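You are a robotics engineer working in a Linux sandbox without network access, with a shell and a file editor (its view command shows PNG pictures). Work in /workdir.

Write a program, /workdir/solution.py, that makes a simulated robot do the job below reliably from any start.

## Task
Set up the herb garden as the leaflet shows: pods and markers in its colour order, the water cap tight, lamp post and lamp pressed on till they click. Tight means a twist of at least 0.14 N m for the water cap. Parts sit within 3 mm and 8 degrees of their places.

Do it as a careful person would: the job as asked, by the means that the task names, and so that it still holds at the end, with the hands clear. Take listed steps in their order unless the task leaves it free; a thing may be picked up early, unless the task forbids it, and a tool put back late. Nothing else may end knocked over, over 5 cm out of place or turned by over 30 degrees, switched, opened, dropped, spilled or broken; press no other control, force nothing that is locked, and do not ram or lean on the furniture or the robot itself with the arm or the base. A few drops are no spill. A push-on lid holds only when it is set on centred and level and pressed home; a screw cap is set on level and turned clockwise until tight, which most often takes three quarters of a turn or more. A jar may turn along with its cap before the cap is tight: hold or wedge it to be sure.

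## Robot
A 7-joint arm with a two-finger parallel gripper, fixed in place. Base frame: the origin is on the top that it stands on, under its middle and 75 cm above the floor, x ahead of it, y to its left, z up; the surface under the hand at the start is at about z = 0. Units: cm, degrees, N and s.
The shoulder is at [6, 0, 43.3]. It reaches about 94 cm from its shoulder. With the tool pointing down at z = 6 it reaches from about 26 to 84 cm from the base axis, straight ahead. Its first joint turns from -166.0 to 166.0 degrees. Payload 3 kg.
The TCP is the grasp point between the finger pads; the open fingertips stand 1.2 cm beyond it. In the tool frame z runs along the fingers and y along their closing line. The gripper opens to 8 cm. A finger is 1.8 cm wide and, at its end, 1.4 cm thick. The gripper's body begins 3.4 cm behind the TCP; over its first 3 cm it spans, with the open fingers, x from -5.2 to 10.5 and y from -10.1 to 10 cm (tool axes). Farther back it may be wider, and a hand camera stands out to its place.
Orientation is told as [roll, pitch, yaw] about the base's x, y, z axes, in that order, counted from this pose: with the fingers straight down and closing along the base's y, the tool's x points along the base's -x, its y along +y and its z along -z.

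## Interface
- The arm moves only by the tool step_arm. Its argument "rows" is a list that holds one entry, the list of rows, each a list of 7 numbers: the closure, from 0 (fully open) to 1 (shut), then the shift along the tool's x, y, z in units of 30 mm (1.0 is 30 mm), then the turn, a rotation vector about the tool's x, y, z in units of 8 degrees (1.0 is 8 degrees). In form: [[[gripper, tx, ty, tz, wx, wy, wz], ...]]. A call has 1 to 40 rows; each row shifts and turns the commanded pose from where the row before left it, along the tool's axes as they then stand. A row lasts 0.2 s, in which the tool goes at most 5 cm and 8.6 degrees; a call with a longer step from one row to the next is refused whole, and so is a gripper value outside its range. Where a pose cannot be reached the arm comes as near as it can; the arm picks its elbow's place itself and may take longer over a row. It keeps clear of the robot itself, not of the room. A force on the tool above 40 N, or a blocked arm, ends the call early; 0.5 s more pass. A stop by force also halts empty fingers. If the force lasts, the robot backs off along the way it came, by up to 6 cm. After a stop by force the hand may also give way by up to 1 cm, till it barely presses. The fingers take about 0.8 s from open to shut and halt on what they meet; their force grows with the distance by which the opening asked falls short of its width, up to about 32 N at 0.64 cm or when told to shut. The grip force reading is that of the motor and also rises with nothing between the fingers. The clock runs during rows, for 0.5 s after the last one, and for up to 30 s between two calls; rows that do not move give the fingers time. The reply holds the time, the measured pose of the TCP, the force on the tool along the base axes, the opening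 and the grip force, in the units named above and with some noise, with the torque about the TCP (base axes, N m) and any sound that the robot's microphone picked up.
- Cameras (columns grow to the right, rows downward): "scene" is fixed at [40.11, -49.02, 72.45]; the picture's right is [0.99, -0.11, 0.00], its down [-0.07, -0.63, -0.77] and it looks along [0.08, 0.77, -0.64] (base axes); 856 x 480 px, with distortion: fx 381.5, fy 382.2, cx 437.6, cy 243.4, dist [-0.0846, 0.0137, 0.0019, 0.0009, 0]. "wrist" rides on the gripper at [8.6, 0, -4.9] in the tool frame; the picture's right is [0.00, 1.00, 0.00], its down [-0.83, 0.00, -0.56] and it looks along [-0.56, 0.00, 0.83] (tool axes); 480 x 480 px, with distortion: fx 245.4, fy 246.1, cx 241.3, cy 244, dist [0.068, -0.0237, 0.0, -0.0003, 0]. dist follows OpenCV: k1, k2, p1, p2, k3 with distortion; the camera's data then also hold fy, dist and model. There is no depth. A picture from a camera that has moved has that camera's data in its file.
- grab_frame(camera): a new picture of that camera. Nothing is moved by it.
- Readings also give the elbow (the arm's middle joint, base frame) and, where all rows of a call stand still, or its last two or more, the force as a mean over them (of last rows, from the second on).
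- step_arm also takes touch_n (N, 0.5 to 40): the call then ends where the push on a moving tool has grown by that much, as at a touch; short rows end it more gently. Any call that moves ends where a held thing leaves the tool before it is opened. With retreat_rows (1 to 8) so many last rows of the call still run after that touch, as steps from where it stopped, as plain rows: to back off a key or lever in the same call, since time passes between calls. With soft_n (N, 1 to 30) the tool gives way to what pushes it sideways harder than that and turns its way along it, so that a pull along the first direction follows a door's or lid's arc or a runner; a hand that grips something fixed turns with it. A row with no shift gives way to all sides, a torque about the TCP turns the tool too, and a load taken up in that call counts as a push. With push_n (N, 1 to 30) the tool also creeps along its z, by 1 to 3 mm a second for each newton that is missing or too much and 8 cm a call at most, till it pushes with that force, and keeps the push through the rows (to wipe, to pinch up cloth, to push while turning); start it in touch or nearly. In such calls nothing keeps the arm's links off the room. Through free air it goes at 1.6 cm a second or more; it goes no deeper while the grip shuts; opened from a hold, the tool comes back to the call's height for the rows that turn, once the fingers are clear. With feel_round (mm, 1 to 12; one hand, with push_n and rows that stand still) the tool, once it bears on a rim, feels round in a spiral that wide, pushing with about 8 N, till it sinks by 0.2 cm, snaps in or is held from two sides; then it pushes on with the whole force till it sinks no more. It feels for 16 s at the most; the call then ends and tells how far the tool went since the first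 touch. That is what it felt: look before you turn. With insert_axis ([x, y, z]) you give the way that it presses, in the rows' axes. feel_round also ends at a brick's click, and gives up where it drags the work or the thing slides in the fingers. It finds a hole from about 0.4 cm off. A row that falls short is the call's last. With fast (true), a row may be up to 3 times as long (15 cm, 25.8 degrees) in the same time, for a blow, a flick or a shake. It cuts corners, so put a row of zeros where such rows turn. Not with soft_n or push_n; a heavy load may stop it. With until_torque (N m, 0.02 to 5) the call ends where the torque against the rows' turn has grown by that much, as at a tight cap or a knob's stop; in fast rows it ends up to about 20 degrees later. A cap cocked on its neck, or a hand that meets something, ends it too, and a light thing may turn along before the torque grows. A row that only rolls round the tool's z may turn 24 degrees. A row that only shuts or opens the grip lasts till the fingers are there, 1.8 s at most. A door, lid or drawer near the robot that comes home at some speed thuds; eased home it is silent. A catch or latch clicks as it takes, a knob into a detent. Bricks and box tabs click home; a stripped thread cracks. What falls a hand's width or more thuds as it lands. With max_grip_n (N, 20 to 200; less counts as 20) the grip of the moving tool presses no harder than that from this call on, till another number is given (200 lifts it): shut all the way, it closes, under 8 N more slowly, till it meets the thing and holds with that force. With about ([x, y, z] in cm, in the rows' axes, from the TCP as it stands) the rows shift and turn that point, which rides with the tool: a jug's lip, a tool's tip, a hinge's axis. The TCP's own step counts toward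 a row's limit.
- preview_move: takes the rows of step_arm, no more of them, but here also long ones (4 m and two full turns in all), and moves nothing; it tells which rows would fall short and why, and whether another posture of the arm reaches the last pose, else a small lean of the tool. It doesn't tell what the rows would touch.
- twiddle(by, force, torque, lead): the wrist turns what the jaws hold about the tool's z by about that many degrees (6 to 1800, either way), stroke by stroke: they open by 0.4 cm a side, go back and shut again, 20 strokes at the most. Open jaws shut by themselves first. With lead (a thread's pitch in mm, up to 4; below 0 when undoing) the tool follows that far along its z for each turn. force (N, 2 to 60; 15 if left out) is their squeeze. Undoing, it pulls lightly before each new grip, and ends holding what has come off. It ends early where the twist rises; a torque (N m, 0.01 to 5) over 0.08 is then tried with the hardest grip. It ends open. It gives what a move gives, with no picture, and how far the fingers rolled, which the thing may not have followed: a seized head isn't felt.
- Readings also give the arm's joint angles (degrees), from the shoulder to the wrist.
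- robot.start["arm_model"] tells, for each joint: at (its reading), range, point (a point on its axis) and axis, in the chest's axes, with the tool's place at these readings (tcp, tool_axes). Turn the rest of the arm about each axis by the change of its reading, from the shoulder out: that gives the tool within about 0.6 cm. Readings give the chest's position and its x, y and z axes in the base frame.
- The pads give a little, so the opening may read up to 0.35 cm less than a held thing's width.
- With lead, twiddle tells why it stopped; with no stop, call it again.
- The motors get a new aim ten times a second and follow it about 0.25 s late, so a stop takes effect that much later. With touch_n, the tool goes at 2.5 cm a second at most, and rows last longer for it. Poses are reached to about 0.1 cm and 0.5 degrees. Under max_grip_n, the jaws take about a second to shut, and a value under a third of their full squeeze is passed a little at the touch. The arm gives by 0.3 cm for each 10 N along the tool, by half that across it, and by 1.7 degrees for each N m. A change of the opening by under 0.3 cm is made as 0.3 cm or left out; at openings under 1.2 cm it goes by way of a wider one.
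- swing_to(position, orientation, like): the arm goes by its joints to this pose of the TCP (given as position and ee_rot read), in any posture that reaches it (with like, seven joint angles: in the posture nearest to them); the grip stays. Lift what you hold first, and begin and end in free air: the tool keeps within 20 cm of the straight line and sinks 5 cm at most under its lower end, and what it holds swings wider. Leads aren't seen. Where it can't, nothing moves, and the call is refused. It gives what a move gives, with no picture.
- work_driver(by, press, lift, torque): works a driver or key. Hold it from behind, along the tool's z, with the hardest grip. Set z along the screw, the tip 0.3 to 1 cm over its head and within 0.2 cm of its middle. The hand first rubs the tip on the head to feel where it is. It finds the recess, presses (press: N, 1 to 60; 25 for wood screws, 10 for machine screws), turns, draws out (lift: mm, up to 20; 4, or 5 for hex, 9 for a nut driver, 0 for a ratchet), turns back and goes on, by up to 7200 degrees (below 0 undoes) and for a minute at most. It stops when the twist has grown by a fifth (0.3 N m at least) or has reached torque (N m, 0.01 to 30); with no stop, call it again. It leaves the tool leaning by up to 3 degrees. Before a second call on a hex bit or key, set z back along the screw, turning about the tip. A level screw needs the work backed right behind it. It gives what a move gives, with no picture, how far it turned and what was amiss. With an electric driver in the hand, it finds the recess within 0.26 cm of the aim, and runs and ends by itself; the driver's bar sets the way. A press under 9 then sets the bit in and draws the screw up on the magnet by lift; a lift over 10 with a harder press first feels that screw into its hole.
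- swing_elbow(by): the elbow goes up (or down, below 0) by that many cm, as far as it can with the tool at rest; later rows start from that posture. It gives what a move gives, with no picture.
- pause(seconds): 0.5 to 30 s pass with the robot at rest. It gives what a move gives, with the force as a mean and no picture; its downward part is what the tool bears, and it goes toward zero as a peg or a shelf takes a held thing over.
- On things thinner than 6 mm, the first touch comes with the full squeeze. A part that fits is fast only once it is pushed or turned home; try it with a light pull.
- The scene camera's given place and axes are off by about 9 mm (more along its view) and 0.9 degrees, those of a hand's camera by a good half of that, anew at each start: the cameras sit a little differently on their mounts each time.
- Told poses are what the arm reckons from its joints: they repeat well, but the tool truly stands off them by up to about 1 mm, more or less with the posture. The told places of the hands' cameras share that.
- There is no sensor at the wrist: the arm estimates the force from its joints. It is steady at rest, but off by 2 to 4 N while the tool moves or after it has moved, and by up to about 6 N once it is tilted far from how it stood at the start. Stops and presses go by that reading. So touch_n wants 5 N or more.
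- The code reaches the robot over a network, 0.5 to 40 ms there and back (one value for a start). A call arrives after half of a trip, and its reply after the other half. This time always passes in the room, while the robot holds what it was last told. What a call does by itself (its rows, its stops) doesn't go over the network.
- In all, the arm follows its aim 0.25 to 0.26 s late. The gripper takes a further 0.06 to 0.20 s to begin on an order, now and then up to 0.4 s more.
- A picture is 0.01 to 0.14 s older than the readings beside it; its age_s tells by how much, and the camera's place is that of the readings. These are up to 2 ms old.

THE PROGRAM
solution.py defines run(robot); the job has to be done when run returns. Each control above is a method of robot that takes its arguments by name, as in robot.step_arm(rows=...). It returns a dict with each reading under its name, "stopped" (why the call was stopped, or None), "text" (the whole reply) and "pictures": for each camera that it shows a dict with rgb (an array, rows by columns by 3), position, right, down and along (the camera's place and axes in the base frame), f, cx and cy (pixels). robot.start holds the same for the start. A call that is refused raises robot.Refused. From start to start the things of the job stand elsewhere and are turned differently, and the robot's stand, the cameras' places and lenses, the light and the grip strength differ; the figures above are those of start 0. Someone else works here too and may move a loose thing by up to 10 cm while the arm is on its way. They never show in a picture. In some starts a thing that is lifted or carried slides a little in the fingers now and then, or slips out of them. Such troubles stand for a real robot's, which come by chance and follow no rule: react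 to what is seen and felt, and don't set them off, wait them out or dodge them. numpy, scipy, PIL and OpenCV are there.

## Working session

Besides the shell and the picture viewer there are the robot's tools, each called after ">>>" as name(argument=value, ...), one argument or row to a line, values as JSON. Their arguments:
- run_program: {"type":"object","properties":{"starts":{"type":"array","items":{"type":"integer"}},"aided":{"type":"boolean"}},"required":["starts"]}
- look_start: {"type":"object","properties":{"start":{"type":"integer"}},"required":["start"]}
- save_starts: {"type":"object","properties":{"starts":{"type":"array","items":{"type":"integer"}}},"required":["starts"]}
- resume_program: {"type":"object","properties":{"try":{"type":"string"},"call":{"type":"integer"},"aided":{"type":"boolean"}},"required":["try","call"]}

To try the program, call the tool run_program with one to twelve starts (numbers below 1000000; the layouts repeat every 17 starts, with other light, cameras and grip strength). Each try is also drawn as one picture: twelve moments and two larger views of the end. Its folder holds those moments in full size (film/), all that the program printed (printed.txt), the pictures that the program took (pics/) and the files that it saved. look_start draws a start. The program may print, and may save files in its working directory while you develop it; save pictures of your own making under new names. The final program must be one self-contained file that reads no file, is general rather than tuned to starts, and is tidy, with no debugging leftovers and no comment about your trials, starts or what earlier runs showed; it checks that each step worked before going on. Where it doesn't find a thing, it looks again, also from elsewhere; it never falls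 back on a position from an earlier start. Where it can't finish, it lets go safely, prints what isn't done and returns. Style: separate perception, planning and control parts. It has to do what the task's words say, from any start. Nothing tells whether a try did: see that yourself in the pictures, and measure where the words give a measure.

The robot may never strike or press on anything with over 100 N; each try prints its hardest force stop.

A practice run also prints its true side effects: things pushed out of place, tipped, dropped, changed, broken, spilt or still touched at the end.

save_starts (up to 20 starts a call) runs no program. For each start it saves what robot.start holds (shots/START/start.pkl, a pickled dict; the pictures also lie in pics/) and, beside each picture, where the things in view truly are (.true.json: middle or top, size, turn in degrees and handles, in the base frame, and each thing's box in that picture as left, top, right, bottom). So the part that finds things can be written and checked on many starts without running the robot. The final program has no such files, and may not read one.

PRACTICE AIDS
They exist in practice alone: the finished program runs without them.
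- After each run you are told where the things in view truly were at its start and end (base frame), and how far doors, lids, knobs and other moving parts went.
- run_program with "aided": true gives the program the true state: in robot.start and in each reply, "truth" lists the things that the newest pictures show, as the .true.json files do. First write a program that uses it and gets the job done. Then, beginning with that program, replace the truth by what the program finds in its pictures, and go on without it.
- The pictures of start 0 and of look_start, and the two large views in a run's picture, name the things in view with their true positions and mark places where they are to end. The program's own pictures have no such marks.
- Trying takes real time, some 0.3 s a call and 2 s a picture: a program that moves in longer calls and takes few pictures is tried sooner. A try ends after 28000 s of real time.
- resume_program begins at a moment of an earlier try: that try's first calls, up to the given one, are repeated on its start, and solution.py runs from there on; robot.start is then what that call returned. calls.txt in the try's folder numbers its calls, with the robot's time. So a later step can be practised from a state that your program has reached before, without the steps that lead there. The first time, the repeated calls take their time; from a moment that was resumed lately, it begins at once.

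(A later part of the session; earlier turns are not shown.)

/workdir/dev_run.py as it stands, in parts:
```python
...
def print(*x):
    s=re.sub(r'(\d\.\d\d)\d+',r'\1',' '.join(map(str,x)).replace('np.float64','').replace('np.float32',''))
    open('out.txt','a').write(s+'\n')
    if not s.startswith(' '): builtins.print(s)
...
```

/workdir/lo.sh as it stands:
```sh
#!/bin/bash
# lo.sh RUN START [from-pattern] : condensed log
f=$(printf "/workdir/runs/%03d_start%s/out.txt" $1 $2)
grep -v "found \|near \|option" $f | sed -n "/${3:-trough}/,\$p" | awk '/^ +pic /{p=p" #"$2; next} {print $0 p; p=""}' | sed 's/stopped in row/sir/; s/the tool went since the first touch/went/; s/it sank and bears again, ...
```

```bash
cd /workdir && cat dev_world.py lib.py tmp/plan.py; for s in 113 117 42; do echo == $s; grep -E "turned|twiddle" runs/026_start$s/out.txt | head -30; done
```

```text
def known_scene(things,dy=0):
    """Development only: the scene from known places."""
    sc=Scene(Pose((36.2,15.7+dy,8.8)),unseen=0)
    for i,c in enumerate(('yellow','green','purple','red')): sc.parts.append(Part(MARKER,Pose((18,-10.8+5*i+dy,1.4)),c,1.5))
    sc.parts+=[Part(GAUGE,Pose((22.5,-17.8+dy,1.2)),depth=2.4),Part(CAP,Pose((17.5,11.2+dy,1.2))),Part(POST,Pose((17.5,19.7+dy,1.2)),depth=2.4),Part(LAMP,Pose((24.5,8.7+dy,1.2)))]
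    sc.holders=[p.holder() for p in sc.parts if p.depth]
    for k,x,y,z in things: sc.parts.append(Part(k,Pose((x,y,z))))
    return sc
START2=[(POT,13.9,36,1.2),(POT,31,41,1.2),(POT,26.2,49.6,1.2),(POT,41.1,47.1,1.2),(POD,22.4,42.9,1.2),(POD,21.7,26.7,1.2),(POD,13.7,46,1.2),(POD,23.9,34.9,1.2),
 (DOME,28,-11.1,1.2),(DOME,28.6,-18.4,1.2),(DOME,39.5,-9.6,1.2),(DOME,46.9,-18.1,1.2)]
def describe(t):
    R=t.R; z=R[:,2]; y=R[:,1]
    yaw=np.degrees(np.arctan2(-y[0],y[1])); L=about(2,-yaw)@R
    return 'p=%s yaw %.0f pitch %.0f roll %.0f'%(t.p.round(2),yaw,np.degrees(np.arctan2(-L[0,2],-L[2,2])),np.degrees(np.arcsin(y[2])))
def rooms(sc,part,t,opening):
    O=sc.obstacles(part); a=stacked([t])
    return 'hand %.2f tips %.2f body %.2f'%(O.clearance(HAND,*a,3)[0],O.clearance(fingers(opening),*a,3)[0],body_room(*a)[0])
def tell(sc,part,T):
    if T is None: print(part,'NO PLAN'); return
    print(part,'score %.2f merit %.2f width %.2f'%(T.score,T.grasp.merit,T.grasp.width))
    for n,a in(('pick',T.pick),('place',T.place)):
        q=a.postures[posture_cost(a.postures).argmin()]
        print('   ',n,describe(a.way[-1]),rooms(sc,part,a.way[-1],T.grasp.opening),'leg',(a.way[0].p-a.way[1].p).round(1),len(a.postures),q.round())
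def TP(p,yaw,pitch,roll=0): return Pose(p,about(2,yaw)@about(0,roll)@about(1,pitch)@DOWN)
DEBUG=False
import glob,time,sys,pickle
for _f in sorted(glob.glob('/workdir/src/[0-9]*.py')): exec(compile(open(_f).read(),_f,'exec'))
exec(open('/workdir/dev_world.py').read())
np.set_printoptions(suppress=True,linewidth=180,precision=2)
exec(open('lib.py').read())
import json,os
def layout(s):
    dy=5*(s in (4,5,6,8,12,13)); sc=known_scene([],dy); T={}
    fs=glob.glob('shots/%d/pics/*.true.json'%s); ts=[t for f in fs for t in json.load(open(f))['things']]
    for d in glob.glob('runs/021_start*')+['runs/020_start6','runs/020_start11']:
        if int(d.split('start')[1])%17==s: ts+=[t for l in pickle.load(open(d+'/log.pkl','rb')) for t in l['truth'] or []]
    for t in ts:
        k={'net pot':POT,'seed pod':POD,'pod dome':DOME}.get(t['name'])
        if k and all(np.linalg.norm(np.array(t['centre'])-p.middle)>1.5 for p in sc.parts):
            R=np.eye(3)
            if t['tilt']>45: R=about(2,(t['yaw']-90)%180+180 if k is DOME else (t['yaw'])%180+90)@about(1,t['tilt'])
            sc.parts.append(Part(k,Pose(np.array(t['centre'])-R[:,2]*k.height/2,R),COLOURS[sum(p.kind is POD for p in sc.parts)%4] if k is POD else ''))
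    f='tmp/parts_%d.pkl'%s
    if os.path.exists(f):
        for n,c,d,p,R in pickle.load(open(f,'rb')):
            for q in sc.parts:
                if q.kind.name==n and not q.upright and np.linalg.norm(q.middle-p-R[:,2]*q.kind.height/2)<1:
                    if q.kind is DOME and R[1,2]>0: continue
                    q.pose=Pose(q.middle-R[:,2]*q.kind.height/2,R)
    sc.steps=steps_of(sc.trough,COLOURS); return sc
_p=print
VERB=os.environ.get('V')
def print(*a):
    if VERB: _p(*a)
for s in map(int,os.environ['S'].split()):
    sc=layout(s); out=[]; t0=time.time()
    A=int(os.environ.get('A',0))
    for step in sc.steps[:A]:
        for x in step:
            p=next((p for p in sc.loose() if (p.kind,p.colour)==(x.kind,x.colour)),None)
            if p: sc.parts.remove(p)
            x.part=x.filled(); sc.parts.append(x.part)
    for step in sc.steps[int(os.environ.get('A',0)):int(os.environ.get('B',9))]:
        for _ in range(12):
            seats=[x for x in step if not x.part]
            if not seats: break
            if not any((p.kind,p.colour)==(x.kind,x.colour) for p in sc.loose() for x in seats): out.append('(no %s)'%seats[0].kind.name); break
            t=time.time(); m=plan_move(sc,seats,[])
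            if not m: out.append('NOPLAN '+seats[0].kind.name); break
            if VERB: tell(sc,m.part,m.transfer)
            out.append('%s%s%s %.0f%s'%(str(m.part)[:3],'' if m.part.upright else '_','' if m.seat else '>st',m.transfer.score,' %.0fs'%(time.time()-t) if time.time()-t>5 else ''))
            m.part.pose=m.transfer.place.goal; m.part.depth=m.lead; m.part.parkings+=1
            if m.seat: m.seat.part=m.part
    _p(s,'%.0fs'%(time.time()-t0),', '.join(out),flush=True)
== 113
      turned 400.0 False [33.67  0.91 11.39] [ 21.9  24.4 -35.  158.8 -93.4 -13.6  83.3]
      turned 800.0 False [33.65  1.   11.1 ] [ 16.6  22.3 -29.8 162.7 -78.  -11.2  46.3]
      turned 887.0 False [33.65  1.   10.91] [ 13.2  20.  -23.3 167.9 -51.5  -9.8  59.2]
      turned 888.0 False [33.69  0.97 10.89] [ 13.2  20.  -22.9 168.2 -49.5 -10.   60.1]
      turned 889.0 False [33.59  0.95 10.99] [ 15.   20.  -24.  169.  -46.5 -10.9  61.5]
      turned 890.0 False [33.63  0.98 10.96] [ 14.6  19.8 -23.2 169.2 -44.9 -10.7  61.9]
      turned 891.0 False [33.66  0.93 10.95] [ 14.2  19.7 -22.6 169.4 -43.1 -10.6  62.7]
      turned 892.0 False [33.67  0.98 10.89] [ 13.7  19.6 -21.5 169.6 -41.  -10.5  64.1]
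      turned 893.0 False [33.7   0.95 10.89] [ 13.2  19.6 -21.  169.6 -40.2 -10.5  63.7]
== 117
      turned 400.0 False [33.54  0.93 11.39] [  9.2  16.9 -14.1 171.9 -25.9  -9.3  20. ]
      turned 800.0 False [33.49  1.04 11.12] [ -1.7  17.3   7.3 172.5  12.8  -9.9  32. ]
      turned 886.0 True [33.51  1.04 11.01] [ -6.4  18.1  14.4 171.8  23.8 -10.3  51.4]
== 42
      turned 400.0 False [33.1   5.84 11.39] [  6.   24.9  15.9 147.4 141.8 -10.6  59.4]
      turned 800.0 False [33.12  5.76 11.06] [  7.5  25.6  13.8 146.5 144.7 -10.3  96. ]
      turned 886.0 True [33.05  5.82 11.02] [ 21.2  20.7   8.4 158.8  97.8  -3.    6.3]
```

```bash
cd /workdir && W=330 N=60 ./lo.sh 26 113 "== .*water cap"; echo; W=330 N=32 ./lo.sh 26 117 "== .*water cap"
```

```text
 == 1061 s (real 1561) water cap [17.48 11.22 2.1 ] seat score -6.0 width 3.60
 access p=[17.48 11.22 3.25] yaw -10 pitch 30 roll 0 leg [4.9 4.7 6.8] [117. 41. -66. 162. 78. 65. -16.]
 access p=[33.82 0.99 11.7 ] yaw -40 pitch 30 roll 0 leg [0. 0. 5.6] [-110. 81. 80. 155. -65. 81. 80.]
 locate water cap [0.03 0.06 0. ] [0. 0. 0.] 0.71 27 / 0.71 27 #106
 locate water cap [-0. -0. 0.] [0. 0. 0.] 0.71 27 / 0.00 0 #107
 gripped 3.46 [-2.1 1.1 3.6]
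 held: staying 0.93 slid 0.94 foot [0.03 0.04 0.05] turn [-0.18 0.24 -0.15] stayed [0.05 0.02 0.01] #108
 track [ 0.05 -0.03] -0.19 0.79 11
 1102.4 [33.76 0.93 11.61] F [-0.8, 0.9, 3.7] gap 3.46 ['sir 16: TOUCH']
 lowered -0.02 of 0.50
 track [0. 0.] -0.20 0.00 0 #109
 seated water cap [-0.02 -0. 0. ] 0.90 28
 access p=[33.82 0.99 11.8 ] yaw 40 pitch -0 roll 0 leg [0. 0. 5.6] [ 40. 15. -46. 148. -152. -24. 110.]
 locate water cap [-0.05 -0.05 0. ] [0. 0. 0.] 0.89 27 / 0.89 27 #110
 locate water cap [-0.02 0. 0. ] [0. 0. 0.] 0.93 66 / 0.92 39 #111
 1157.4 [33.95 0.94 11.5 ] F [-2.1, 1.3, 0.4] gap 5.4 ['fingers rolled: 400.0', 'strokes: 3']
 turned 400.0 False [33.67 0.91 11.39] [ 21.9 24.4 -35. 158.8 -93.4 -13.6 83.3]
 1226.2 [34.06 0.88 11.04] F [-2.0, 1.8, 0.6] gap 5.4 ['fingers rolled: 400.0', 'strokes: 8']
 turned 800.0 False [33.65 1. 11.1 ] [ 16.6 22.3 -29.8 162.7 -78. -11.2 46.3]
 1242.7 [33.8 0.74 10.87] F [-0.7, 1.4, 0.7] gap 5.4 ['stopped: the force on the tool passed its limit at 40 N (the readings are from after the stop)', 'fingers rolled: 87.0', 'strokes: 3']
 turned 887.0 False [33.65 1. 10.91] [ 13.2 20. -23.3 167.9 -51.5 -9.8 59.2]
 1254.8 [33.46 0.74 10.94] F [-3.2, 4.8, 0.4] gap 3.5 ['stopped: the force on the tool passed its limit at 40 N (the readings are from after the stop)', 'fingers rolled: 1.0', 'strokes: 1']
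 1255.3 [33.56 0.73 10.82] F [0.5, 0.5, 2.2] gap 4.48 ['sir 1: the force on the tool passed its limit at 40 N (the readings are from after the stop)']
 turned 888.0 False [33.69 0.97 10.89] [ 13.2 20. -22.9 168.2 -49.5 -10. 60.1]
 1260.4 [33.59 0.66 10.84] F [-0.9, 0.5, 2.2] gap 5.32 ['stopped: the force on the tool passed its limit at 40 N (the readings are from after the stop)', 'fingers rolled: 1.0', 'strokes: 1']
 turned 889.0 False [33.59 0.95 10.99] [ 15. 20. -24. 169. -46.5 -10.9 61.5]
 1266.6 [33.56 0.63 10.82] F [-1.2, 0.8, -0.1] gap 5.43 ['stopped: the force on the tool passed its limit at 40 N (the readings are from after the stop)', 'fingers rolled: 1.0', 'strokes: 1']
 turned 890.0 False [33.63 0.98 10.96] [ 14.6 19.8 -23.2 169.2 -44.9 -10.7 61.9]
 1272.7 [33.64 0.74 10.86] F [-0.9, 2.7, 1.8] gap 4.52 ['stopped: the force on the tool passed its limit at 40 N (the readings are from after the stop)', 'fingers rolled: 1.0', 'strokes: 1']
 turned 891.0 False [33.66 0.93 10.95] [ 14.2 19.7 -22.6 169.4 -43.1 -10.6 62.7]
 1278.7 [33.59 0.7 10.89] F [3.0, 1.0, 0.1] gap 5.43 ['stopped: the force on the tool passed its limit at 40 N (the readings are from after the stop)', 'fingers rolled: 1.0', 'strokes: 1']
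 turned 892.0 False [33.67 0.98 10.89] [ 13.7 19.6 -21.5 169.6 -41. -10.5 64.1]
 1290.0 [33.49 0.72 10.92] F [-1.2, 6.7, -3.7] gap 3.5 ['stopped: the force on the tool passed its limit at 40 N (the readings are from after the stop)', 'fingers rolled: 1.0', 'strokes: 1']
 1290.6 [33.56 0.75 10.81] F [-0.2, 3.9, 0.7] gap 4.48 ['sir 1: the force on the tool passed its limit at 40 N (the readings are from after the stop)']
 turned 893.0 False [33.7 0.95 10.89] [ 13.2 19.6 -21. 169.6 -40.2 -10.5 63.7]
 1299.2 [33.72 1. 15.48] F [-2.2, 2.3, 0.3] gap 5.21 ["out of reach, approached as far as the arm can: row 3 (row 3: the arm would meet the robot's body; short by 0.5 cm and 0.0 degrees)"]
 track [0. 0.] -0.20 0.00 0 #112
 seated water cap [-0.43 0.11 -0. ] 0.12 34
1300 s: the water cap is not seen in its place
 track [-0.28 -0.19] -0.26 0.30 102 #113 #114 #115
 claim water cap [-0.51 -0.09 -0.39] Match(share=(0.95), visible=(102.0), views=3)
 tumbled water cap (array([33.23, 0.93, 10.03]), array([-0.09, 0.04, -0.99])) Match(share=(0.95), visible=(102.0), views=3) []
 missing []
 == 1312 s (real 2056) water cap [33.23 0.93 10.03] station score -3.5 width 3.61
 access p=[33.24 0.83 11.42] yaw 30 pitch -2 roll 2 leg [0. 0. 5.6] [ -46. 16. 53. 149. 152. -22. -178.]
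 access p=[19.78 39.35 3.71] yaw 100 pitch -9 roll 3 leg [0. 0. 5.6] [ 47. 37. 27. 123. 150. -19. -184.]
 locate water cap [-0.12 -0.06 0. ] [0. 0. 0.] 0.77 47 / 0.77 47 #116
 locate water cap [-0.06 -0.03 0. ] [0. 0. 0.] 0.72 112 / 0.74 65 #117
 gripped 3.46 [1.1 0.1 0.7]
 1344.0 [33.16 0.75 16.2 ] F [-1.3, 0.5, -0.7] gap 0.0 ['sir 4: the held thing left the tool']
1344 s: the water cap slipped out of the fingers
 track [-0.41 -0.4 ] -0.27 0.11 117 #118 #119 #120
 claim water cap [ 0.1 -0.01 -0.12] Match(share=(0.02), visible=(80.0), views=0)
 missing []
 == 1352 s (real 2119) water cap [32.01 0.83 9.7 ] seat score -0.9 width 3.60
 access p=[32.01 0.83 10.55] yaw 20 pitch -0 roll 0 leg [0. 0. 5.6] [ -33. 14. 43. 151. 151. -20. -163.]
 access p=[33.82 0.99 11.4 ] yaw 40 pitch -0 roll 0 leg [0. 0. 5.6] [ -32. 15. 41. 148. 154. -23. -187.]
 locate water cap [0.02 0.02 0. ] [0. 0. 0.] 0.86 29 / 0.86 29 #121
 locate water cap [-0.01 0.01 0. ] [0. 0. 0.] 0.89 74 / 0.87 45 #122
 gripped 3.5 [-1.3 3.1 1.4]

 == 1017 s (real 1553) water cap [17.43 11.2 2.1 ] seat score -5.9 width 3.60
 access p=[17.43 11.2 3.25] yaw -10 pitch 30 roll 0 leg [4.8 4.8 6.8] [117. 41. -66. 162. 78. 65. -16.]
 access p=[33.53 1.11 11.7 ] yaw -40 pitch 30 roll 0 leg [0. 0. 5.6] [-110. 81. 80. 156. -65. 82. 80.]
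 locate water cap [0.11 0.05 0. ] [0. 0. 0.] 0.76 26 / 0.76 26 #102
 locate water cap [-0. -0. 0.] [0. 0. 0.] 0.76 26 / 0.00 0 #103
 gripped 3.47 [-0.8 -1.8 2.5]
 held: staying 0.93 slid 0.93 foot [-0.03 0.02 0. ] turn [-0.02 1.03 -0. ] stayed [-0.02 0.02 -0. ] #104
 track [ 0.09 -0.06] 0.32 0.79 11
 1057.1 [33.5 1.09 11.68] F [-2.4, -1.9, 2.7] gap 3.47 ['sir 15: TOUCH']
 lowered -0.03 of 0.50
 track [0. 0.] 0.30 0.00 0 #105
 seated water cap [ 0.01 -0.04 0.01] 0.90 27
 access p=[33.53 1.11 11.8 ] yaw 40 pitch -0 roll 0 leg [0. 0. 5.6] [ 41. 15. -46. 149. -153. -23. 110.]
 locate water cap [-0.04 -0.08 0. ] [0. 0. 0.] 0.85 28 / 0.85 28 #106
 locate water cap [-0.08 -0.03 0. ] [0. 0. 0.] 0.88 67 / 0.89 39 #107
 1113.1 [33.45 1.06 11.5 ] F [1.3, -1.0, 0.5] gap 5.38 ['fingers rolled: 400.0', 'strokes: 4']
 turned 400.0 False [33.54 0.93 11.39] [ 9.2 16.9 -14.1 171.9 -25.9 -9.3 20. ]
 1145.1 [33.19 0.95 11.13] F [0.2, -0.8, 0.9] gap 5.35 ['fingers rolled: 400.0', 'strokes: 4']
 turned 800.0 False [33.49 1.04 11.12] [ -1.7 17.3 7.3 172.5 12.8 -9.9 32. ]
 1163.0 [33.28 0.98 10.92] F [0.9, -1.0, 0.3] gap 5.38 ['fingers rolled: 86.0', 'strokes: 3', 'stopped: the twist at the wrist rose to the torque asked for']
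 turned 886.0 True [33.51 1.04 11.01] [ -6.4 18.1 14.4 171.8 23.8 -10.3 51.4]
 track [-0.01 -0.02] 0.30 0.62 5 #108
 seated water cap [-0.23 -0.11 -0.03] 0.84 26
 == 1184 s (real 1873) lamp post [17.43 19.73 9.6 ] seat score -0.6 width 1.50
 access p=[17.44 20.16 13.5 ] yaw 89 pitch 50 roll 0 leg [0. 0. 4.6] [110. 6. -38. 155. -11. 69. -10.]
 access p=[40.43 20.07 18.2 ] yaw 90 pitch 50 roll 0 leg [0. 0. 4.1] [ 11. 16. 35. 132. -40. 82. -19.]
 locate lamp post [-0.06 -0.03 0. ] [0. 0. 1.53] 0.58 77 / 0.58 77 #109
 locate lamp post [-0. -0.02 0. ] [ 0. 0. -0.2] 0.63 200 / 0.64 124 #110
 gripped 1.46 [ 2.5 -1.7 0.2]
 held: staying 0.57 slid 0.70 foot [-0.06 1.88 0.55] turn [ 0.06 -7.38 0.05] stayed [-0. 0.03 -0. ] #111
 track [0. 0.] 0.30 0.00 0
 1218.3 [40.44 20.22 21.04] F [-0.2, -2.0, -0.2] gap 1.46 ['sir 7: TOUCH']
```

```bash
cd /workdir && for s in 35 102 106 108 111 112 115 116; do echo == $s; grep -B0 -E "turned " runs/026_start$s/out.txt | head -12;  grep -A12 -E "turned .* True" runs/026_start$s/out.txt | grep -E "track|seated" | head -2; done; grep -n "twiddle" runs/026_start117/calls.txt; python3 - <<'E'
import re
print(open('/workdir/runs/026_start117/calls.txt').read()[-1500:])
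E
```

```text
== 35
      turned 400.0 False [33.6   0.83 11.54] [  8.9  19.4 -23.3 164.2 -74.8  -8.   61.7]
--
      turned 800.0 False [33.52  0.86 11.18] [ -3.4  17.2   8.5 172.5  13.5  -9.8  32.8]
--
      turned 889.0 False [33.53  0.85 11.14] [ -7.9  18.4  18.5 170.9  34.3 -10.3  64.9]
--
      turned 891.0 True [33.55  0.89 11.16] [ -7.5  18.4  18.4 170.6  35.7 -10.   66.1]
        pic 107 check_seated 1134.2
      track [-0.3 -0.1] -0.00 0.32 17
== 102
      turned 400.0 False [33.95  1.05 11.54] [ 29.8  26.9 -41.9 158.4 -92.1 -17.7  83.7]
--
      turned 800.0 False [33.81  1.05 11.19] [ 14.9  21.1 -27.5 164.  -72.2  -9.8  41. ]
--
      turned 897.0 True [33.89  1.08 11.16] [ 12.5  18.7 -20.4 169.4 -41.7  -9.3  59.5]
        pic 118 check_seated 1267.5
      track [0. 0.] -0.12 0.00 0
== 106
      turned 400.0 False [33.43  6.06 11.46] [  4.8  25.   19.2 148.2 133.7 -11.5  68.1]
--
      turned 800.0 False [33.58  6.   11.12] [  5.1  26.2  16.9 146.  141.3 -11.6  98.8]
--
      turned 910.0 True [33.5   6.07 11.05] [ -2.7  23.9  30.4 158.9  90.1 -11.7  37.1]
        pic 106 check_seated 1167.0
      track [-0.   -0.07] -0.04 0.70 7
== 108
      turned 400.0 False [33.75  6.4  11.47] [  3.6  25.6  20.6 147.3 133.8 -12.4  68.2]
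--
      turned 800.0 False [33.67  6.44 11.07] [  7.4  26.5  14.6 144.8 145.5 -11.7  95. ]
--
      turned 886.0 True [33.71  6.41 11.14] [ -5.9  25.9  33.7 155.9  98.4 -14.4   3.7]
        pic 127 check_seated 1450.5
      track [-0.06  0.13] 0.03 0.62 5
== 111
      turned 400.0 False [33.82  1.1  11.5 ] [ 31.1  27.6 -43.  158.5 -91.9 -18.6  83.4]
--
      turned 800.0 False [33.81  1.17 11.15] [ -9.4  20.3  25.6 166.5  60.1 -10.2  26.3]
--
      turned 887.0 True [33.8   1.13 11.14] [-14.9  23.8  32.5 160.2  86.7 -12.6  61.3]
        pic 126 check_seated 1357.9
      track [-0.18 -0.08] 0.34 0.39 19
== 112
      turned 400.0 False [33.71  0.99 11.39] [ 25.8  25.7 -38.5 158.8 -92.1 -15.8  83. ]
--
      turned 789.0 False [33.8   0.97 11.09] [ 11.3  18.8 -19.1 169.9 -38.3  -9.9  60.9]
--
      turned 876.0 True [33.73  1.08 11.04] [  0.2  17.4   4.1 172.2   7.6  -9.6  72.8]
        pic 103 check_seated 1202.5
      track [0. 0.] -0.54 0.00 0
== 115
      turned 400.0 False [33.67  6.07 11.43] [  2.9  25.7  20.6 147.4 134.3 -12.3  67.1]
--
      turned 800.0 False [33.68  5.98 11.12] [  6.6  25.9  15.2 146.  142.3 -11.   97.9]
--
      turned 910.0 True [33.59  6.03 11.  ] [ -6.7  25.4  33.8 157.7  92.7 -13.7  32.7]
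        pic 107 check_seated 1194.5
      track [-0.03 -0.19] -0.04 0.71 10
== 116
      turned 400.0 False [33.75  1.19 11.43] [ 31.3  27.5 -42.7 158.5 -92.  -18.1  84.9]
--
      turned 800.0 False [33.71  1.15 11.08] [  11.5   23.4  -24.4  156.  -104.4   -9.5  -45.2]
--
      turned 888.0 True [33.72  1.15 11.08] [ 20.3  23.7 -33.  161.5 -82.1 -12.9 -25.9]
        pic 112 check_seated 1200.2
      track [0. 0.] -0.20 0.00 0
657:657 1113.1 s twiddle
660:660 1145.1 s twiddle
663:663 1163.0 s twiddle
 s preview_move
758 1325.5 s grab_frame
759 1328.5 s step_arm
760 1329.4 s step_arm
761 1332.8 s step_arm
762 1334.1 s step_arm
763 1336.0 s step_arm
764 1337.9 s step_arm
765 1339.5 s swing_to
766 1342.7 s swing_to
767 1345.0 s swing_to
768 1345.0 s preview_move
769 1345.0 s grab_frame
770 1347.8 s step_arm
771 1348.8 s step_arm
772 1349.7 s step_arm
773 1350.6 s step_arm
774 1351.5 s step_arm
775 1351.5 s grab_frame
776 1352.5 s step_arm
777 1355.3 s step_arm
778 1357.1 s step_arm
779 1359.0 s step_arm
780 1360.9 s step_arm
781 1362.6 s swing_to
782 1364.1 s swing_to
783 1365.8 s swing_to
784 1366.9 s swing_to
785 1366.9 s preview_move
786 1367.0 s grab_frame
787 1369.8 s step_arm
788 1370.7 s step_arm
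789 1371.6 s step_arm
790 1372.5 s step_arm
791 1374.9 s step_arm
792 1383.9 s step_arm
793 1385.0 s step_arm
794 1387.1 s step_arm
795 1388.8 s step_arm
796 1388.8 s grab_frame
797 1390.5 s step_arm
798 1392.2 s swing_to
799 1392.3 s preview_move
800 1394.8 s step_arm
801 1395.8 s step_arm
802 1396.7 s step_arm
803 1397.6 s step_arm
804 1398.5 s step_arm
805 1402.8 s step_arm
806 1403.5 s step_arm
807 1404.2 s step_arm
808 1404.9 s step_arm
809 1405.6 s step_arm
810 1406.3 s step_arm
811 1407.1 s step_arm
812 1407.8 s step_arm
813 1410.5 s step_arm
814 1412.2 s step_arm
815 1413.7 s step_arm
816 1413.7 s grab_frame
817 1415.3 s swing_to
818 1417.9 s swing_to
819 1417.9 s preview_move
820 1424.5 s step_arm
821 1424.5 s grab_frame
822 1426.7 s swing_to
823 1426.7 s grab_frame
```

```bash
cd /workdir && for s in 42 106 108 115; do echo == $s; W=220 N=400 ./lo.sh 26 $s "== .*water cap" | grep -B4 -A9 -m1 "fingers rolled" ; done; for s in 113 35; do cat runs/026_start$s/printed.txt | tail -12 | cut -c1-300; done
```

```text
== 42
 seated water cap [ 0.03 -0.06 0.01] 0.91 29
 access p=[33.05 5.71 11.8 ] yaw 39 pitch -0 roll 0 leg [0. 0. 5.6] [ -26. 15. 46. 148. 153. -24. -175.]
 locate water cap [0.03 0.03 0. ] [0. 0. 0.] 0.87 28 / 0.87 28 #113
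 locate water cap [0.02 0.02 0. ] [0. 0. 0.] 0.94 70 / 0.93 42 #114
 1166.6 [33.03 5.74 11.43] F [-1.2, -2.2, -2.3] gap 5.4 ['fingers rolled: 400.0', 'strokes: 3']
 turned 400.0 False [33.1 5.84 11.39] [ 6. 24.9 15.9 147.4 141.8 -10.6 59.4]
 1198.7 [32.91 5.73 11.06] F [-0.6, -1.4, -1.7] gap 5.4 ['fingers rolled: 400.0', 'strokes: 3']
 turned 800.0 False [33.12 5.76 11.06] [ 7.5 25.6 13.8 146.5 144.7 -10.3 96. ]
 1225.3 [33.11 5.58 10.91] F [-2.1, -1.4, -1.9] gap 5.38 ['fingers rolled: 86.0', 'strokes: 3', 'stopped: the twist at the wrist rose to the torque asked for']
 turned 886.0 True [33.05 5.82 11.02] [ 21.2 20.7 8.4 158.8 97.8 -3. 6.3]
 track [ 0.03 -0.13] -1.12 0.57 4 #115
 seated water cap [ 0. -0.1 -0.03] 0.86 27
 == 1243 s (real 1945) lamp post [17.58 24.71 9.6 ] seat score -0.3 width 1.50
 access p=[17.58 24.85 15.3 ] yaw 90 pitch 40 roll 0 leg [0. 0. 4.6] [-20. 58. 87. 148. -53. 97. 29.]
== 106
 seated water cap [-0.02 0.02 -0.01] 0.90 27
 access p=[33.54 6.06 11.8 ] yaw 40 pitch -0 roll 0 leg [0. 0. 5.6] [ -23. 15. 42. 147. 155. -24. -178.]
 locate water cap [-0.05 -0.01 0. ] [0. 0. 0.] 0.88 27 / 0.88 27 #104
 locate water cap [-0.02 -0.02 0. ] [0. 0. 0.] 0.93 66 / 0.92 39 #105
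 1090.2 [33.57 6.02 11.47] F [-0.3, -0.9, 0.0] gap 5.39 ['fingers rolled: 400.0', 'strokes: 3']
 turned 400.0 False [33.43 6.06 11.46] [ 4.8 25. 19.2 148.2 133.7 -11.5 68.1]
 1121.1 [33.49 6.01 11.13] F [-0.1, -0.1, -0.7] gap 5.39 ['fingers rolled: 400.0', 'strokes: 3']
 turned 800.0 False [33.58 6. 11.12] [ 5.1 26.2 16.9 146. 141.3 -11.6 98.8]
 1148.9 [33.55 5.96 11.04] F [-0.1, -0.1, 0.7] gap 5.39 ['fingers rolled: 110.0', 'strokes: 3', 'stopped: the twist at the wrist rose to the torque asked for']
 turned 910.0 True [33.5 6.07 11.05] [ -2.7 23.9 30.4 158.9 90.1 -11.7 37.1]
 track [-0. -0.07] -0.04 0.70 7 #106
 seated water cap [-0.14 -0.07 -0.03] 0.89 26
 == 1167 s (real 1745) lamp post [17.45 24.78 9.6 ] seat score -0.3 width 1.50
 access p=[17.45 24.92 15.3 ] yaw 89 pitch 40 roll 0 leg [0. 0. 4.6] [-20. 56. 87. 148. -52. 95. 29.]
== 108
 seated water cap [ 0.02 -0.02 0.03] 0.90 26
 access p=[33.73 6.3 11.8 ] yaw 40 pitch -0 roll 0 leg [0. 0. 5.6] [ -22. 15. 41. 147. 155. -24. -178.]
 locate water cap [-0. 0.05 0. ] [0. 0. 0.] 0.85 27 / 0.85 27 #125
 locate water cap [-0.01 -0.02 0. ] [0. 0. 0.] 0.93 65 / 0.92 38 #126
 1376.7 [33.55 6.24 11.47] F [0.9, 1.8, 0.3] gap 5.4 ['fingers rolled: 400.0', 'strokes: 3']
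 turned 400.0 False [33.75 6.4 11.47] [ 3.6 25.6 20.6 147.3 133.8 -12.4 68.2]
 1408.2 [33.47 6.28 11.26] F [-0.8, 0.2, 0.8] gap 5.4 ['fingers rolled: 400.0', 'strokes: 3']
 turned 800.0 False [33.67 6.44 11.07] [ 7.4 26.5 14.6 144.8 145.5 -11.7 95. ]
 1434.8 [33.55 6.23 11.01] F [0.9, 1.2, -0.2] gap 5.4 ['fingers rolled: 86.0', 'strokes: 3', 'stopped: the twist at the wrist rose to the torque asked for']
 turned 886.0 True [33.71 6.41 11.14] [ -5.9 25.9 33.7 155.9 98.4 -14.4 3.7]
 track [-0.06 0.13] 0.03 0.62 5 #127
 seated water cap [-0.21 0.08 -0.02] 0.87 26
 == 1450 s (real 2166) lamp post [17.48 24.72 9.6 ] seat score -0.3 width 1.50
 access p=[17.49 24.86 15.3 ] yaw 89 pitch 40 roll 0 leg [0. 0. 4.6] [-20. 57. 87. 148. -52. 96. 29.]
== 115
 seated water cap [ 0.06 -0.05 -0. ] 0.90 27
 access p=[33.72 6.18 11.8 ] yaw 40 pitch -0 roll 0 leg [0. 0. 5.6] [ -22. 15. 42. 147. 155. -24. -178.]
 locate water cap [ 0.01 -0.14 0. ] [0. 0. 0.] 0.85 27 / 0.85 27 #105
 locate water cap [-0.03 -0. 0. ] [0. 0. 0.] 0.91 65 / 0.90 38 #106
 1117.6 [33.66 6.1 11.51] F [-2.0, -1.9, -1.3] gap 5.39 ['fingers rolled: 400.0', 'strokes: 3']
 turned 400.0 False [33.67 6.07 11.43] [ 2.9 25.7 20.6 147.4 134.3 -12.3 67.1]
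 1149.7 [33.6 6.1 11.09] F [-1.0, -1.3, -1.8] gap 5.37 ['fingers rolled: 400.0', 'strokes: 3']
 turned 800.0 False [33.68 5.98 11.12] [ 6.6 25.9 15.2 146. 142.3 -11. 97.9]
 1176.6 [33.63 6.07 10.86] F [-0.7, -1.7, -1.9] gap 5.39 ['fingers rolled: 110.0', 'strokes: 3', 'stopped: the twist at the wrist rose to the torque asked for']
 turned 910.0 True [33.59 6.03 11. ] [ -6.7 25.4 33.8 157.7 92.7 -13.7 32.7]
 track [-0.03 -0.19] -0.04 0.71 10 #107
 seated water cap [-0.16 -0.21 -0.04] 0.83 26
 == 1194 s (real 1830) lamp post [17.52 24.74 9.6 ] seat score -0.3 width 1.50
 access p=[17.52 24.88 15.3 ] yaw 88 pitch 40 roll 0 leg [0. 0. 4.6] [-20. 56. 87. 148. -52. 95. 29.]
1300 s: the water cap is not seen in its place
1344 s: the water cap slipped out of the fingers
1380 s: the water cap slipped out of the fingers
1424 s: a water cap is not to be seen
1443 s: a water cap is not to be seen
1462 s: a water cap is not to be seen
1488 s: a water cap is not to be seen
1505 s: a water cap is not to be seen
1524 s: a water cap is not to be seen
1543 s: a water cap is not to be seen
Not done: water cap, lamp post, lamp
end 1543 s, real 2471 s
1277 s: no way to [17.4 39.4  4.4]
1277 s: no way to [21.5 39.4  4.4]
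1277 s: no way to [ 43.5 -15.6   4.4]
1277 s: no way to [17.4 39.4  4.4]
1277 s: no way to [21.5 39.4  4.4]
1277 s: no way to [ 43.5 -15.6   4.4]
1277 s: no way to [17.4 39.4  4.4]
1277 s: no way to [21.5 39.4  4.4]
no way to [ 43.5 -15.6   4.4]
no way to [ 43.5 -15.6   4.4]
Not done: lamp
end 1294 s, real 1950 s
```

```bash
cd /workdir && for s in 102 116 115 111; do echo "=========== $s"; W=170 N=62 ./lo.sh 26 $s "post top" | grep -v "inspect\|preview"; done
```

```text
=========== 102
 post top [40.72 19.4 22.66] was [40.84 19.64 22.7 ] [ 0.49 -0.22 0.62] Match(share=(0.62), visible=(126.0), views=2)
 == 1350 s (real 2146) lamp [24.43 8.72 2.5 ] station score -5.3 width 4.90
 access p=[25.3 8.72 4.65] yaw -0 pitch -0 roll 0 leg [0. 0. 5.6] [ 29. 18. 7. 158. 148. -4. -112.]
 access p=[ 43.46 -18.23 4.7 ] yaw -90 pitch -0 roll 0 leg [0. 0. 5.6] [-38. 38. 17. 117. 157. -28. -94.]
 locate lamp [0.28 0.07 0. ] [0. 0. 0.12] 0.83 149 / 0.83 149 #126
 locate lamp [0.01 0.01 0. ] [0. 0. 0.] 0.80 275 / 0.75 127 #127
 gripped 4.71 [ 0.2 -1.7 0.3]
 held: staying 0.56 slid 0.59 foot [ 0.08 0.03 -0. ] turn [-0.07 -1.17 -0.08] stayed [0.01 0. 0.01] #128
 track [0. 0.] -0.12 0.00 0
 1384.7 [20.53 39.71 4.72] F [0.2, -0.6, 1.7] gap 4.71 ['sir 14: TOUCH']
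 lowered -0.07 of 0.00
 == 1390 s (real 2194) lamp [19.58 39.69 2.55] seat score 0.5 width 4.00
 access p=[19.58 39.83 3.5 ] yaw 90 pitch -0 roll 0 leg [0. 0. 5.6] [124. 35. -41. 143. 67. 24. -67.]
 access p=[40.72 19.54 23.06] yaw 91 pitch -0 roll -0 leg [0. 0. 5.1] [-12. -19. 43. 154. 20. 41. -76.]
 locate lamp [-0.13 -0.04 0. ] [0. 0. 0.59] 0.73 127 / 0.73 127 #129
 locate lamp [0.01 0.24 0. ] [0. 0. 0.02] 0.64 246 / 0.61 119 #130
 gripped 3.97 [-1. -0.2 1.5]
 held: staying 0.54 slid 0.71 foot [ 0.01 -0.21 0.2 ] turn [-0.02 -0.09 -0.11] stayed [ 0. -0. -0.] #131
 track [0. 0.] -0.12 0.00 0
 1416.0 [40.73 19.65 24.83] F [-1.1, -2.1, 1.0] gap 3.97 ['sir 10: TOUCH']
 lowered 1.75 of 1.90
 1419.9 [40.69 19.71 23.29] F [-0.2, -2.2, -0.2] gap 3.97 ['went: [-0.05, 0.08, -1.54]', 'sir 3: SANK']
 felt 0.21 off [-0.04 0.09 0.21]
 track [0. 0.] -0.12 0.00 0 #132
 seated lamp [-0.07 0.02 0.08] 0.57 32
 access p=[40.71 19.39 24.66] yaw 46 pitch -0 roll 0 leg [0. 0. 5.1] [ 70. -22. -43. 154. -21. 44. -1.]
 1435.0 [40.77 19.43 24.94] F [0.0, -1.7, 1.2] gap 0.0 ['sir 17: TOUCH']
 touched [40.77 19.43 24.94] [ 0. -1.7 1.2]
 1441.7 [40.81 19.46 24.81] F [-5.4, -4.1, 24.5] gap 0.0 ['heard: snap']
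 pressed [40.81 19.46 24.81] [-5.4 -4.1 24.5] 1
 track [0. 0.] -0.12 0.00 0 #133
 seated lamp [0.05 0.06 0. ] 0.54 20
 refused [ 123.3 85.8 -107.9 164.1 67.8 93.7 -51.3] [ 138.85 84.47 -102.61 148.69 72.42 94.84 -52. ] #134
 track [0. 0.] -0.12 0.00 0 #135
The herb garden is set up.
end 1461 s, real 2313 s
=========== 116
 post top [40.87 19.41 22.64] was [40.8 19.64 22.7 ] [0.55 0.06 0.78] Match(share=(0.64), visible=(128.0), views=2)
 == 1281 s (real 1954) lamp [24.39 8.61 2.5 ] station score -5.4 width 4.90
 access p=[25.26 8.61 4.65] yaw -0 pitch -0 roll 0 leg [0. 0. 5.6] [ 29. 18. 7. 159. 148. -4. -112.]
 access p=[20.43 39.71 4.7 ] yaw -0 pitch -0 roll 0 leg [ 0. -2.9 4.8] [ 56. 37. 18. 122. 154. -25. -85.]
 locate lamp [0.16 0.04 0. ] [0. 0. 0.08] 0.82 151 / 0.82 151 #120
 locate lamp [ 0.01 -0.02 0. ] [ 0. 0. -0.] 0.76 279 / 0.67 129 #121
 gripped 4.73 [0.4 0.8 0.2]
 held: staying 0.64 slid 0.65 foot [ 0.16 -0.02 -0.11] turn [ 0.1 -1.58 -0.07] stayed [ 0. -0.01 -0. ] #122
 track [0. 0.] -0.20 0.00 0
 1319.5 [20.52 39.71 4.63] F [2.1, 1.2, 0.3] gap 4.73 ['sir 15: TOUCH']
 lowered -0.05 of 0.00
 == 1325 s (real 2003) lamp [19.57 39.71 2.55] seat score 0.5 width 4.00
 access p=[19.57 39.86 3.5 ] yaw 90 pitch -0 roll 0 leg [0. 0. 5.6] [124. 35. -41. 143. 67. 24. -67.]
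 access p=[40.87 19.55 23.04] yaw 91 pitch -1 roll 0 leg [0. 0. 5.1] [-11. -18. 43. 154. 20. 41. -76.]
 locate lamp [-0.04 -0.21 0. ] [0. 0. 0.19] 0.70 123 / 0.70 123 #123
 locate lamp [-0.01 0.01 0. ] [ 0. 0. -0.02] 0.70 240 / 0.66 118 #124
 gripped 3.98 [ 0.7 1.6 -1.2]
 held: staying 0.66 slid 0.64 foot [-0. 0.03 0.03] turn [ 0.08 -0.27 0.15] stayed [-0. 0.01 0. ] #125
 track [0. 0.] -0.20 0.00 0
 1356.8 [40.93 19.56 24.85] F [0.8, 1.4, -2.3] gap 3.98 ['sir 9: TOUCH']
 lowered 1.78 of 1.90
 1360.0 [40.94 19.55 23.3 ] F [1.6, 1.2, -0.5] gap 3.98 ['went: [-0.02, -0.01, -1.52]', 'sir 3: SANK']
 felt 0.23 off [ 0.07 -0.02 0.23]
 track [0. 0.] -0.20 0.00 0 #126
 seated lamp [-0.02 0.09 0.07] 0.53 29
 access p=[40.87 19.39 24.64] yaw 46 pitch -0 roll 0 leg [0. 0. 5.1] [ 72. -22. -45. 153. -21. 44. -1.]
 1378.3 [40.84 19.37 24.89] F [1.0, 0.2, 0.6] gap 0.0 ['sir 19: TOUCH']
 touched [40.84 19.37 24.89] [1. 0.2 0.6]
 1384.8 [40.87 19.41 24.78] F [-5.0, -4.2, 23.8] gap 0.0 ['heard: snap']
 pressed [40.87 19.41 24.78] [-5. -4.2 23.8] 1
 track [0. 0.] -0.20 0.00 0 #127
 seated lamp [0.04 0.1 0.02] 0.65 18
 refused [ 123.2 85.7 -107.9 164.1 67.6 93.7 -51.3] [ 138.93 84.46 -102.63 148.73 72.4 94.83 -52. ] #128
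 track [0. 0.] -0.20 0.00 0 #129
The herb garden is set up.
end 1403 s, real 2131 s
=========== 115
 post top [40.69 24.49 22.67] was [40.74 24.67 22.7 ] [ 0.33 0.58 -179.44] Match(share=(0.55), visible=(120.0), views=2)
 == 1278 s (real 1963) lamp [24.43 13.74 2.5 ] seat score -6.1 width 4.90
 access p=[25.3 13.74 4.65] yaw -0 pitch -0 roll 0 leg [1.6 1.1 2. ] [124. 49. -54. 162. 110. 41. -34.]
 access p=[39.82 24.47 24.27] yaw -179 pitch 0 roll -0 leg [0. 0. 5.1] [ -5. -16. 42. 151. 17. 42. -157.]
 locate lamp [ 0.12 -0.01 0. ] [0. 0. 0.09] 0.74 130 / 0.74 130 #115
 locate lamp [0.01 0.01 0. ] [ 0. 0. -0.07] 0.66 257 / 0.55 127 #116
 gripped 4.73 [-1.3 -1.7 0.5]
 refused [-50.3 -54.9 123.6 163.2 111.4 47.1 -31.2] [-33.53 -28.48 102.96 159.5 65.39 48.37 -28. ]
 held: staying 0.49 slid 0.63 foot [-0.12 0.02 -0.09] turn [-0.03 3.14 -0.48] stayed [ 0. 0. -0.] #117
 track [0. 0.] -0.07 0.00 0
 1313.7 [39.84 24.54 25.97] F [-0.7, -2.3, 1.5] gap 4.73 ['sir 9: TOUCH']
 lowered 1.69 of 1.90
 1317.6 [39.76 24.47 24.41] F [0.0, -1.2, -3.1] gap 4.73 ['went: [-0.08, -0.09, -1.55]', 'sir 3: SANK']
 felt 0.13 off [-0.09 -0.03 0.13]
 track [0. 0.] -0.07 0.00 0 #118
 seated lamp [-0.17 -0. -0.04] 0.89 28
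 access p=[40.69 24.48 24.67] yaw 46 pitch -0 roll 0 leg [0. 0. 5.1] [ -6. -16. 43. 149. 16. 43. -22.]
 1334.9 [40.75 24.53 24.88] F [0.8, -2.9, -1.6] gap 0.0 ['sir 18: TOUCH']
 touched [40.75 24.53 24.88] [ 0.8 -2.9 -1.6]
 1339.3 [40.8 24.57 24.77] F [-4.1, -5.3, 18.0] gap 0.0 ['heard: snap']
 pressed [40.8 24.57 24.77] [-4.1 -5.3 18. ] 1
 track [0. 0.] -0.07 0.00 0 #119
 seated lamp [0.06 0.01 0.01] 0.52 19
 track [0. 0.] -0.07 0.00 0 #120 #121
The herb garden is set up.
end 1350 s, real 2070 s
=========== 111
 post top [40.48 19.53 22.66] was [40.75 19.7 22.7 ] [ 0.36 -0.52 1.41] Match(share=(0.64), visible=(121.0), views=2)
 == 1454 s (real 2280) lamp [24.43 8.82 2.5 ] station score -5.4 width 4.90
 access p=[25.29 8.82 4.65] yaw -0 pitch -0 roll 0 leg [0. 0. 5.6] [ 29. 18. 7. 158. 148. -4. -112.]
 access p=[ 43.65 -18.15 4.7 ] yaw -90 pitch -0 roll 0 leg [0. 2.9 4.8] [-34. 38. 17. 119. 155. -26. -88.]
 locate lamp [0.13 0. 0. ] [0. 0. 0.03] 0.84 151 / 0.84 151 #144
 locate lamp [-0. 0. 0.] [0. 0. 0.02] 0.79 279 / 0.73 127 #145
 1477.0 [25.38 8.83 6.69] F [-1.1, -1.2, -0.5] gap 6.3 ['sir 2: TOUCH']
1477 s: the fingers met something on their way down
 == 1479 s (real 2315) lamp [24.55 8.83 2.5 ] station score -5.7 width 4.90
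 access p=[23.11 8.83 4.35] yaw 0 pitch 12 roll 0 leg [0. 0. 5.6] [ 2. 27. 26. 152. 156. -15. -130.]
 access p=[ 43.65 -18.73 4.4 ] yaw 90 pitch 12 roll 0 leg [0. 0. 5.6] [-14. 36. -2. 121. 152. -22. 101.]
 locate lamp [0. 0.01 0. ] [0. 0. 0.02] 0.87 147 / 0.87 147 #146
 locate lamp [-0. -0.02 0. ] [0. 0. 0.] 0.78 266 / 0.65 118 #147
 1487.3 [23.04 8.78 4.77] F [-0.5, 0.1, -0.8] gap 6.3 ['the forearm leant on something, up to 8 N', 'sir 10: TOUCH']
1487 s: the fingers met something on their way down
 1489.0 [23.22 8.93 6.31] F [-1.1, 0.3, -2.5] gap 6.3 ['the forearm leant on something, up to 8 N']
 == 1491 s (real 2331) lamp [24.55 8.82 2.5 ] station score -7.0 width 4.90
 access p=[25.13 8.82 4.65] yaw -180 pitch 21 roll 0 leg [0. 0. 5.6] [ 17. 16. -2. 161. -152. 1. -13.]
 access p=[ 43.65 -17.86 4.7 ] yaw 90 pitch 21 roll 0 leg [0. 0. 5.6] [ 24. 45. -46. 123. -149. -20. 50.]
1491 s: no way to [25.1 8.8 4.6]
 == 1491 s (real 2333) lamp [24.55 8.82 2.5 ] station score -8.3 width 4.90
 access p=[22.53 8.82 4.35] yaw -180 pitch 15 roll 0 leg [2.2 1.2 5. ] [ 16. 19. -0. 160. -148. 2. -16.]
 access p=[ 43.65 -15.26 4.4 ] yaw 90 pitch 15 roll 0 leg [0. 0. 5.6] [ 18. 41. -40. 124. -151. -21. 50.]
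1491 s: no way to [22.5 8.8 4.4]
 == 1491 s (real 2333) lamp [24.55 8.82 2.5 ] station score -8.3 width 4.90
 access p=[25.42 8.82 4.65] yaw 0 pitch -0 roll 0 leg [0. 0. 5.6] [ 29. 18. 7. 158. 148. -4. -112.]
 access p=[ 43.65 -18.15 4.7 ] yaw -90 pitch -0 roll 0 leg [0. 2.9 4.8] [-34. 38. 17. 119. 155. -26. -88.]
 locate lamp [-0.01 -0.02 0. ] [0. 0. 0.01] 0.86 149 / 0.86 149 #148
 1499.7 [25.41 8.86 6.69] F [-1.7, -0.7, 0.1] gap 6.3 ['sir 10: TOUCH']
1500 s: the hand met something on its way down
 == 1504 s (real 2346) lamp [24.54 8.8 2.5 ] station score -8.6 width 4.90
 access p=[23.1 8.8 4.35] yaw 0 pitch 12 roll 0 leg [0.6 0. 5.6] [ 1. 27. 26. 151. 156. -16. -130.]
 access p=[ 43.65 -18.73 4.4 ] yaw 90 pitch 12 roll 0 leg [0. 0. 5.6] [-14. 36. -2. 121. 152. -22. 101.]
 locate lamp [-0.01 0.02 0. ] [ 0. 0. -0.04] 0.86 148 / 0.86 148 #149
 locate lamp [ 0.01 -0.01 0. ] [ 0. 0. -0.01] 0.77 267 / 0.63 119 #150
 1512.4 [23.02 8.7 4.58] F [-0.1, 0.7, 0.5] gap 6.3 ['the forearm leant on something, up to 9 N', 'sir 10: TOUCH']
1512 s: the fingers met something on their way down
 1514.1 [23.15 8.89 6.42] F [-2.2, -0.2, -2.6] gap 6.3 ['the forearm leant on something, up to 10 N']
 == 1516 s (real 2366) lamp [24.54 8.81 2.5 ] station score -10.0 width 4.90
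 access p=[25.11 8.81 4.65] yaw 180 pitch 21 roll 0 leg [0. 0. 5.6] [ 17. 16. -2. 161. -152. 1. -13.]
 access p=[ 43.65 -17.86 4.7 ] yaw 90 pitch 21 roll 0 leg [0. 0. 5.6] [ 24. 45. -46. 123. -149. -20. 50.]
 locate lamp [-0.15 0.02 0. ] [0. 0. 0.03] 0.70 148 / 0.70 148 #151
 locate lamp [ 0. -0.02 0. ] [0. 0. 0.05] 0.64 269 / 0.56 120 #152
 gripped 4.76 [-1.4 -1.3 0. ]
 held: staying 0.57 slid 0.70 foot [-0.01 0.29 -0.27] turn [-0. -0.44 -0.32] stayed [-0. 0.01 0. ] #153
 track [0. 0.] 0.30 0.00 0
 1558.6 [ 43.69 -17.79 4.64] F [-0.6, -0.2, -1.5] gap 4.76 ['sir 13: TOUCH']
 lowered -0.03 of 0.00
 == 1564 s (real 2468) lamp [ 43.65 -17.28 2.55] seat score 0.5 width 4.90
 access p=[ 43.65 -17.28 4.1 ] yaw -90 pitch -0 roll 0 leg [0. 0. 5.6] [ 30. 34. -43. 144. 68. 24. 17.]
 access p=[40.47 19.53 23.66] yaw 1 pitch -1 roll 0 leg [0. 0. 5.1] [ 72. -21. -44. 155. -22. 42. 44.]
 locate lamp [ 0.06 -0.09 0. ] [0. 0. 0.1] 0.79 150 / 0.79 150 #154
 locate lamp [0.02 0. 0. ] [0. 0. 0.] 0.73 268 / 0.63 118 #155
 gripped 4.76 [-0.5 -0.2 0.4]
 held: staying 0.50 slid 0.52 foot [ 0.29 0.03 -0.17] turn [ 0.03 -0.98 -0.09] stayed [ 0. -0. 0.] #156
 track [0. 0.] 0.30 0.00 0
 1599.0 [40.45 19.57 25.38] F [-1.0, -0.5, -0.2] gap 4.76 ['sir 10: TOUCH']
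 lowered 1.74 of 1.90
 1602.4 [40.46 19.59 23.81] F [-0.9, 0.3, 0.5] gap 4.76 ['went: [0.01, 0.05, -1.53]', 'sir 3: SANK']
 felt 0.17 off [0. 0.05 0.17]
 track [0. 0.] 0.30 0.00 0 #157
 seated lamp [ 0.23 0.2 -0.04] 0.87 28
```

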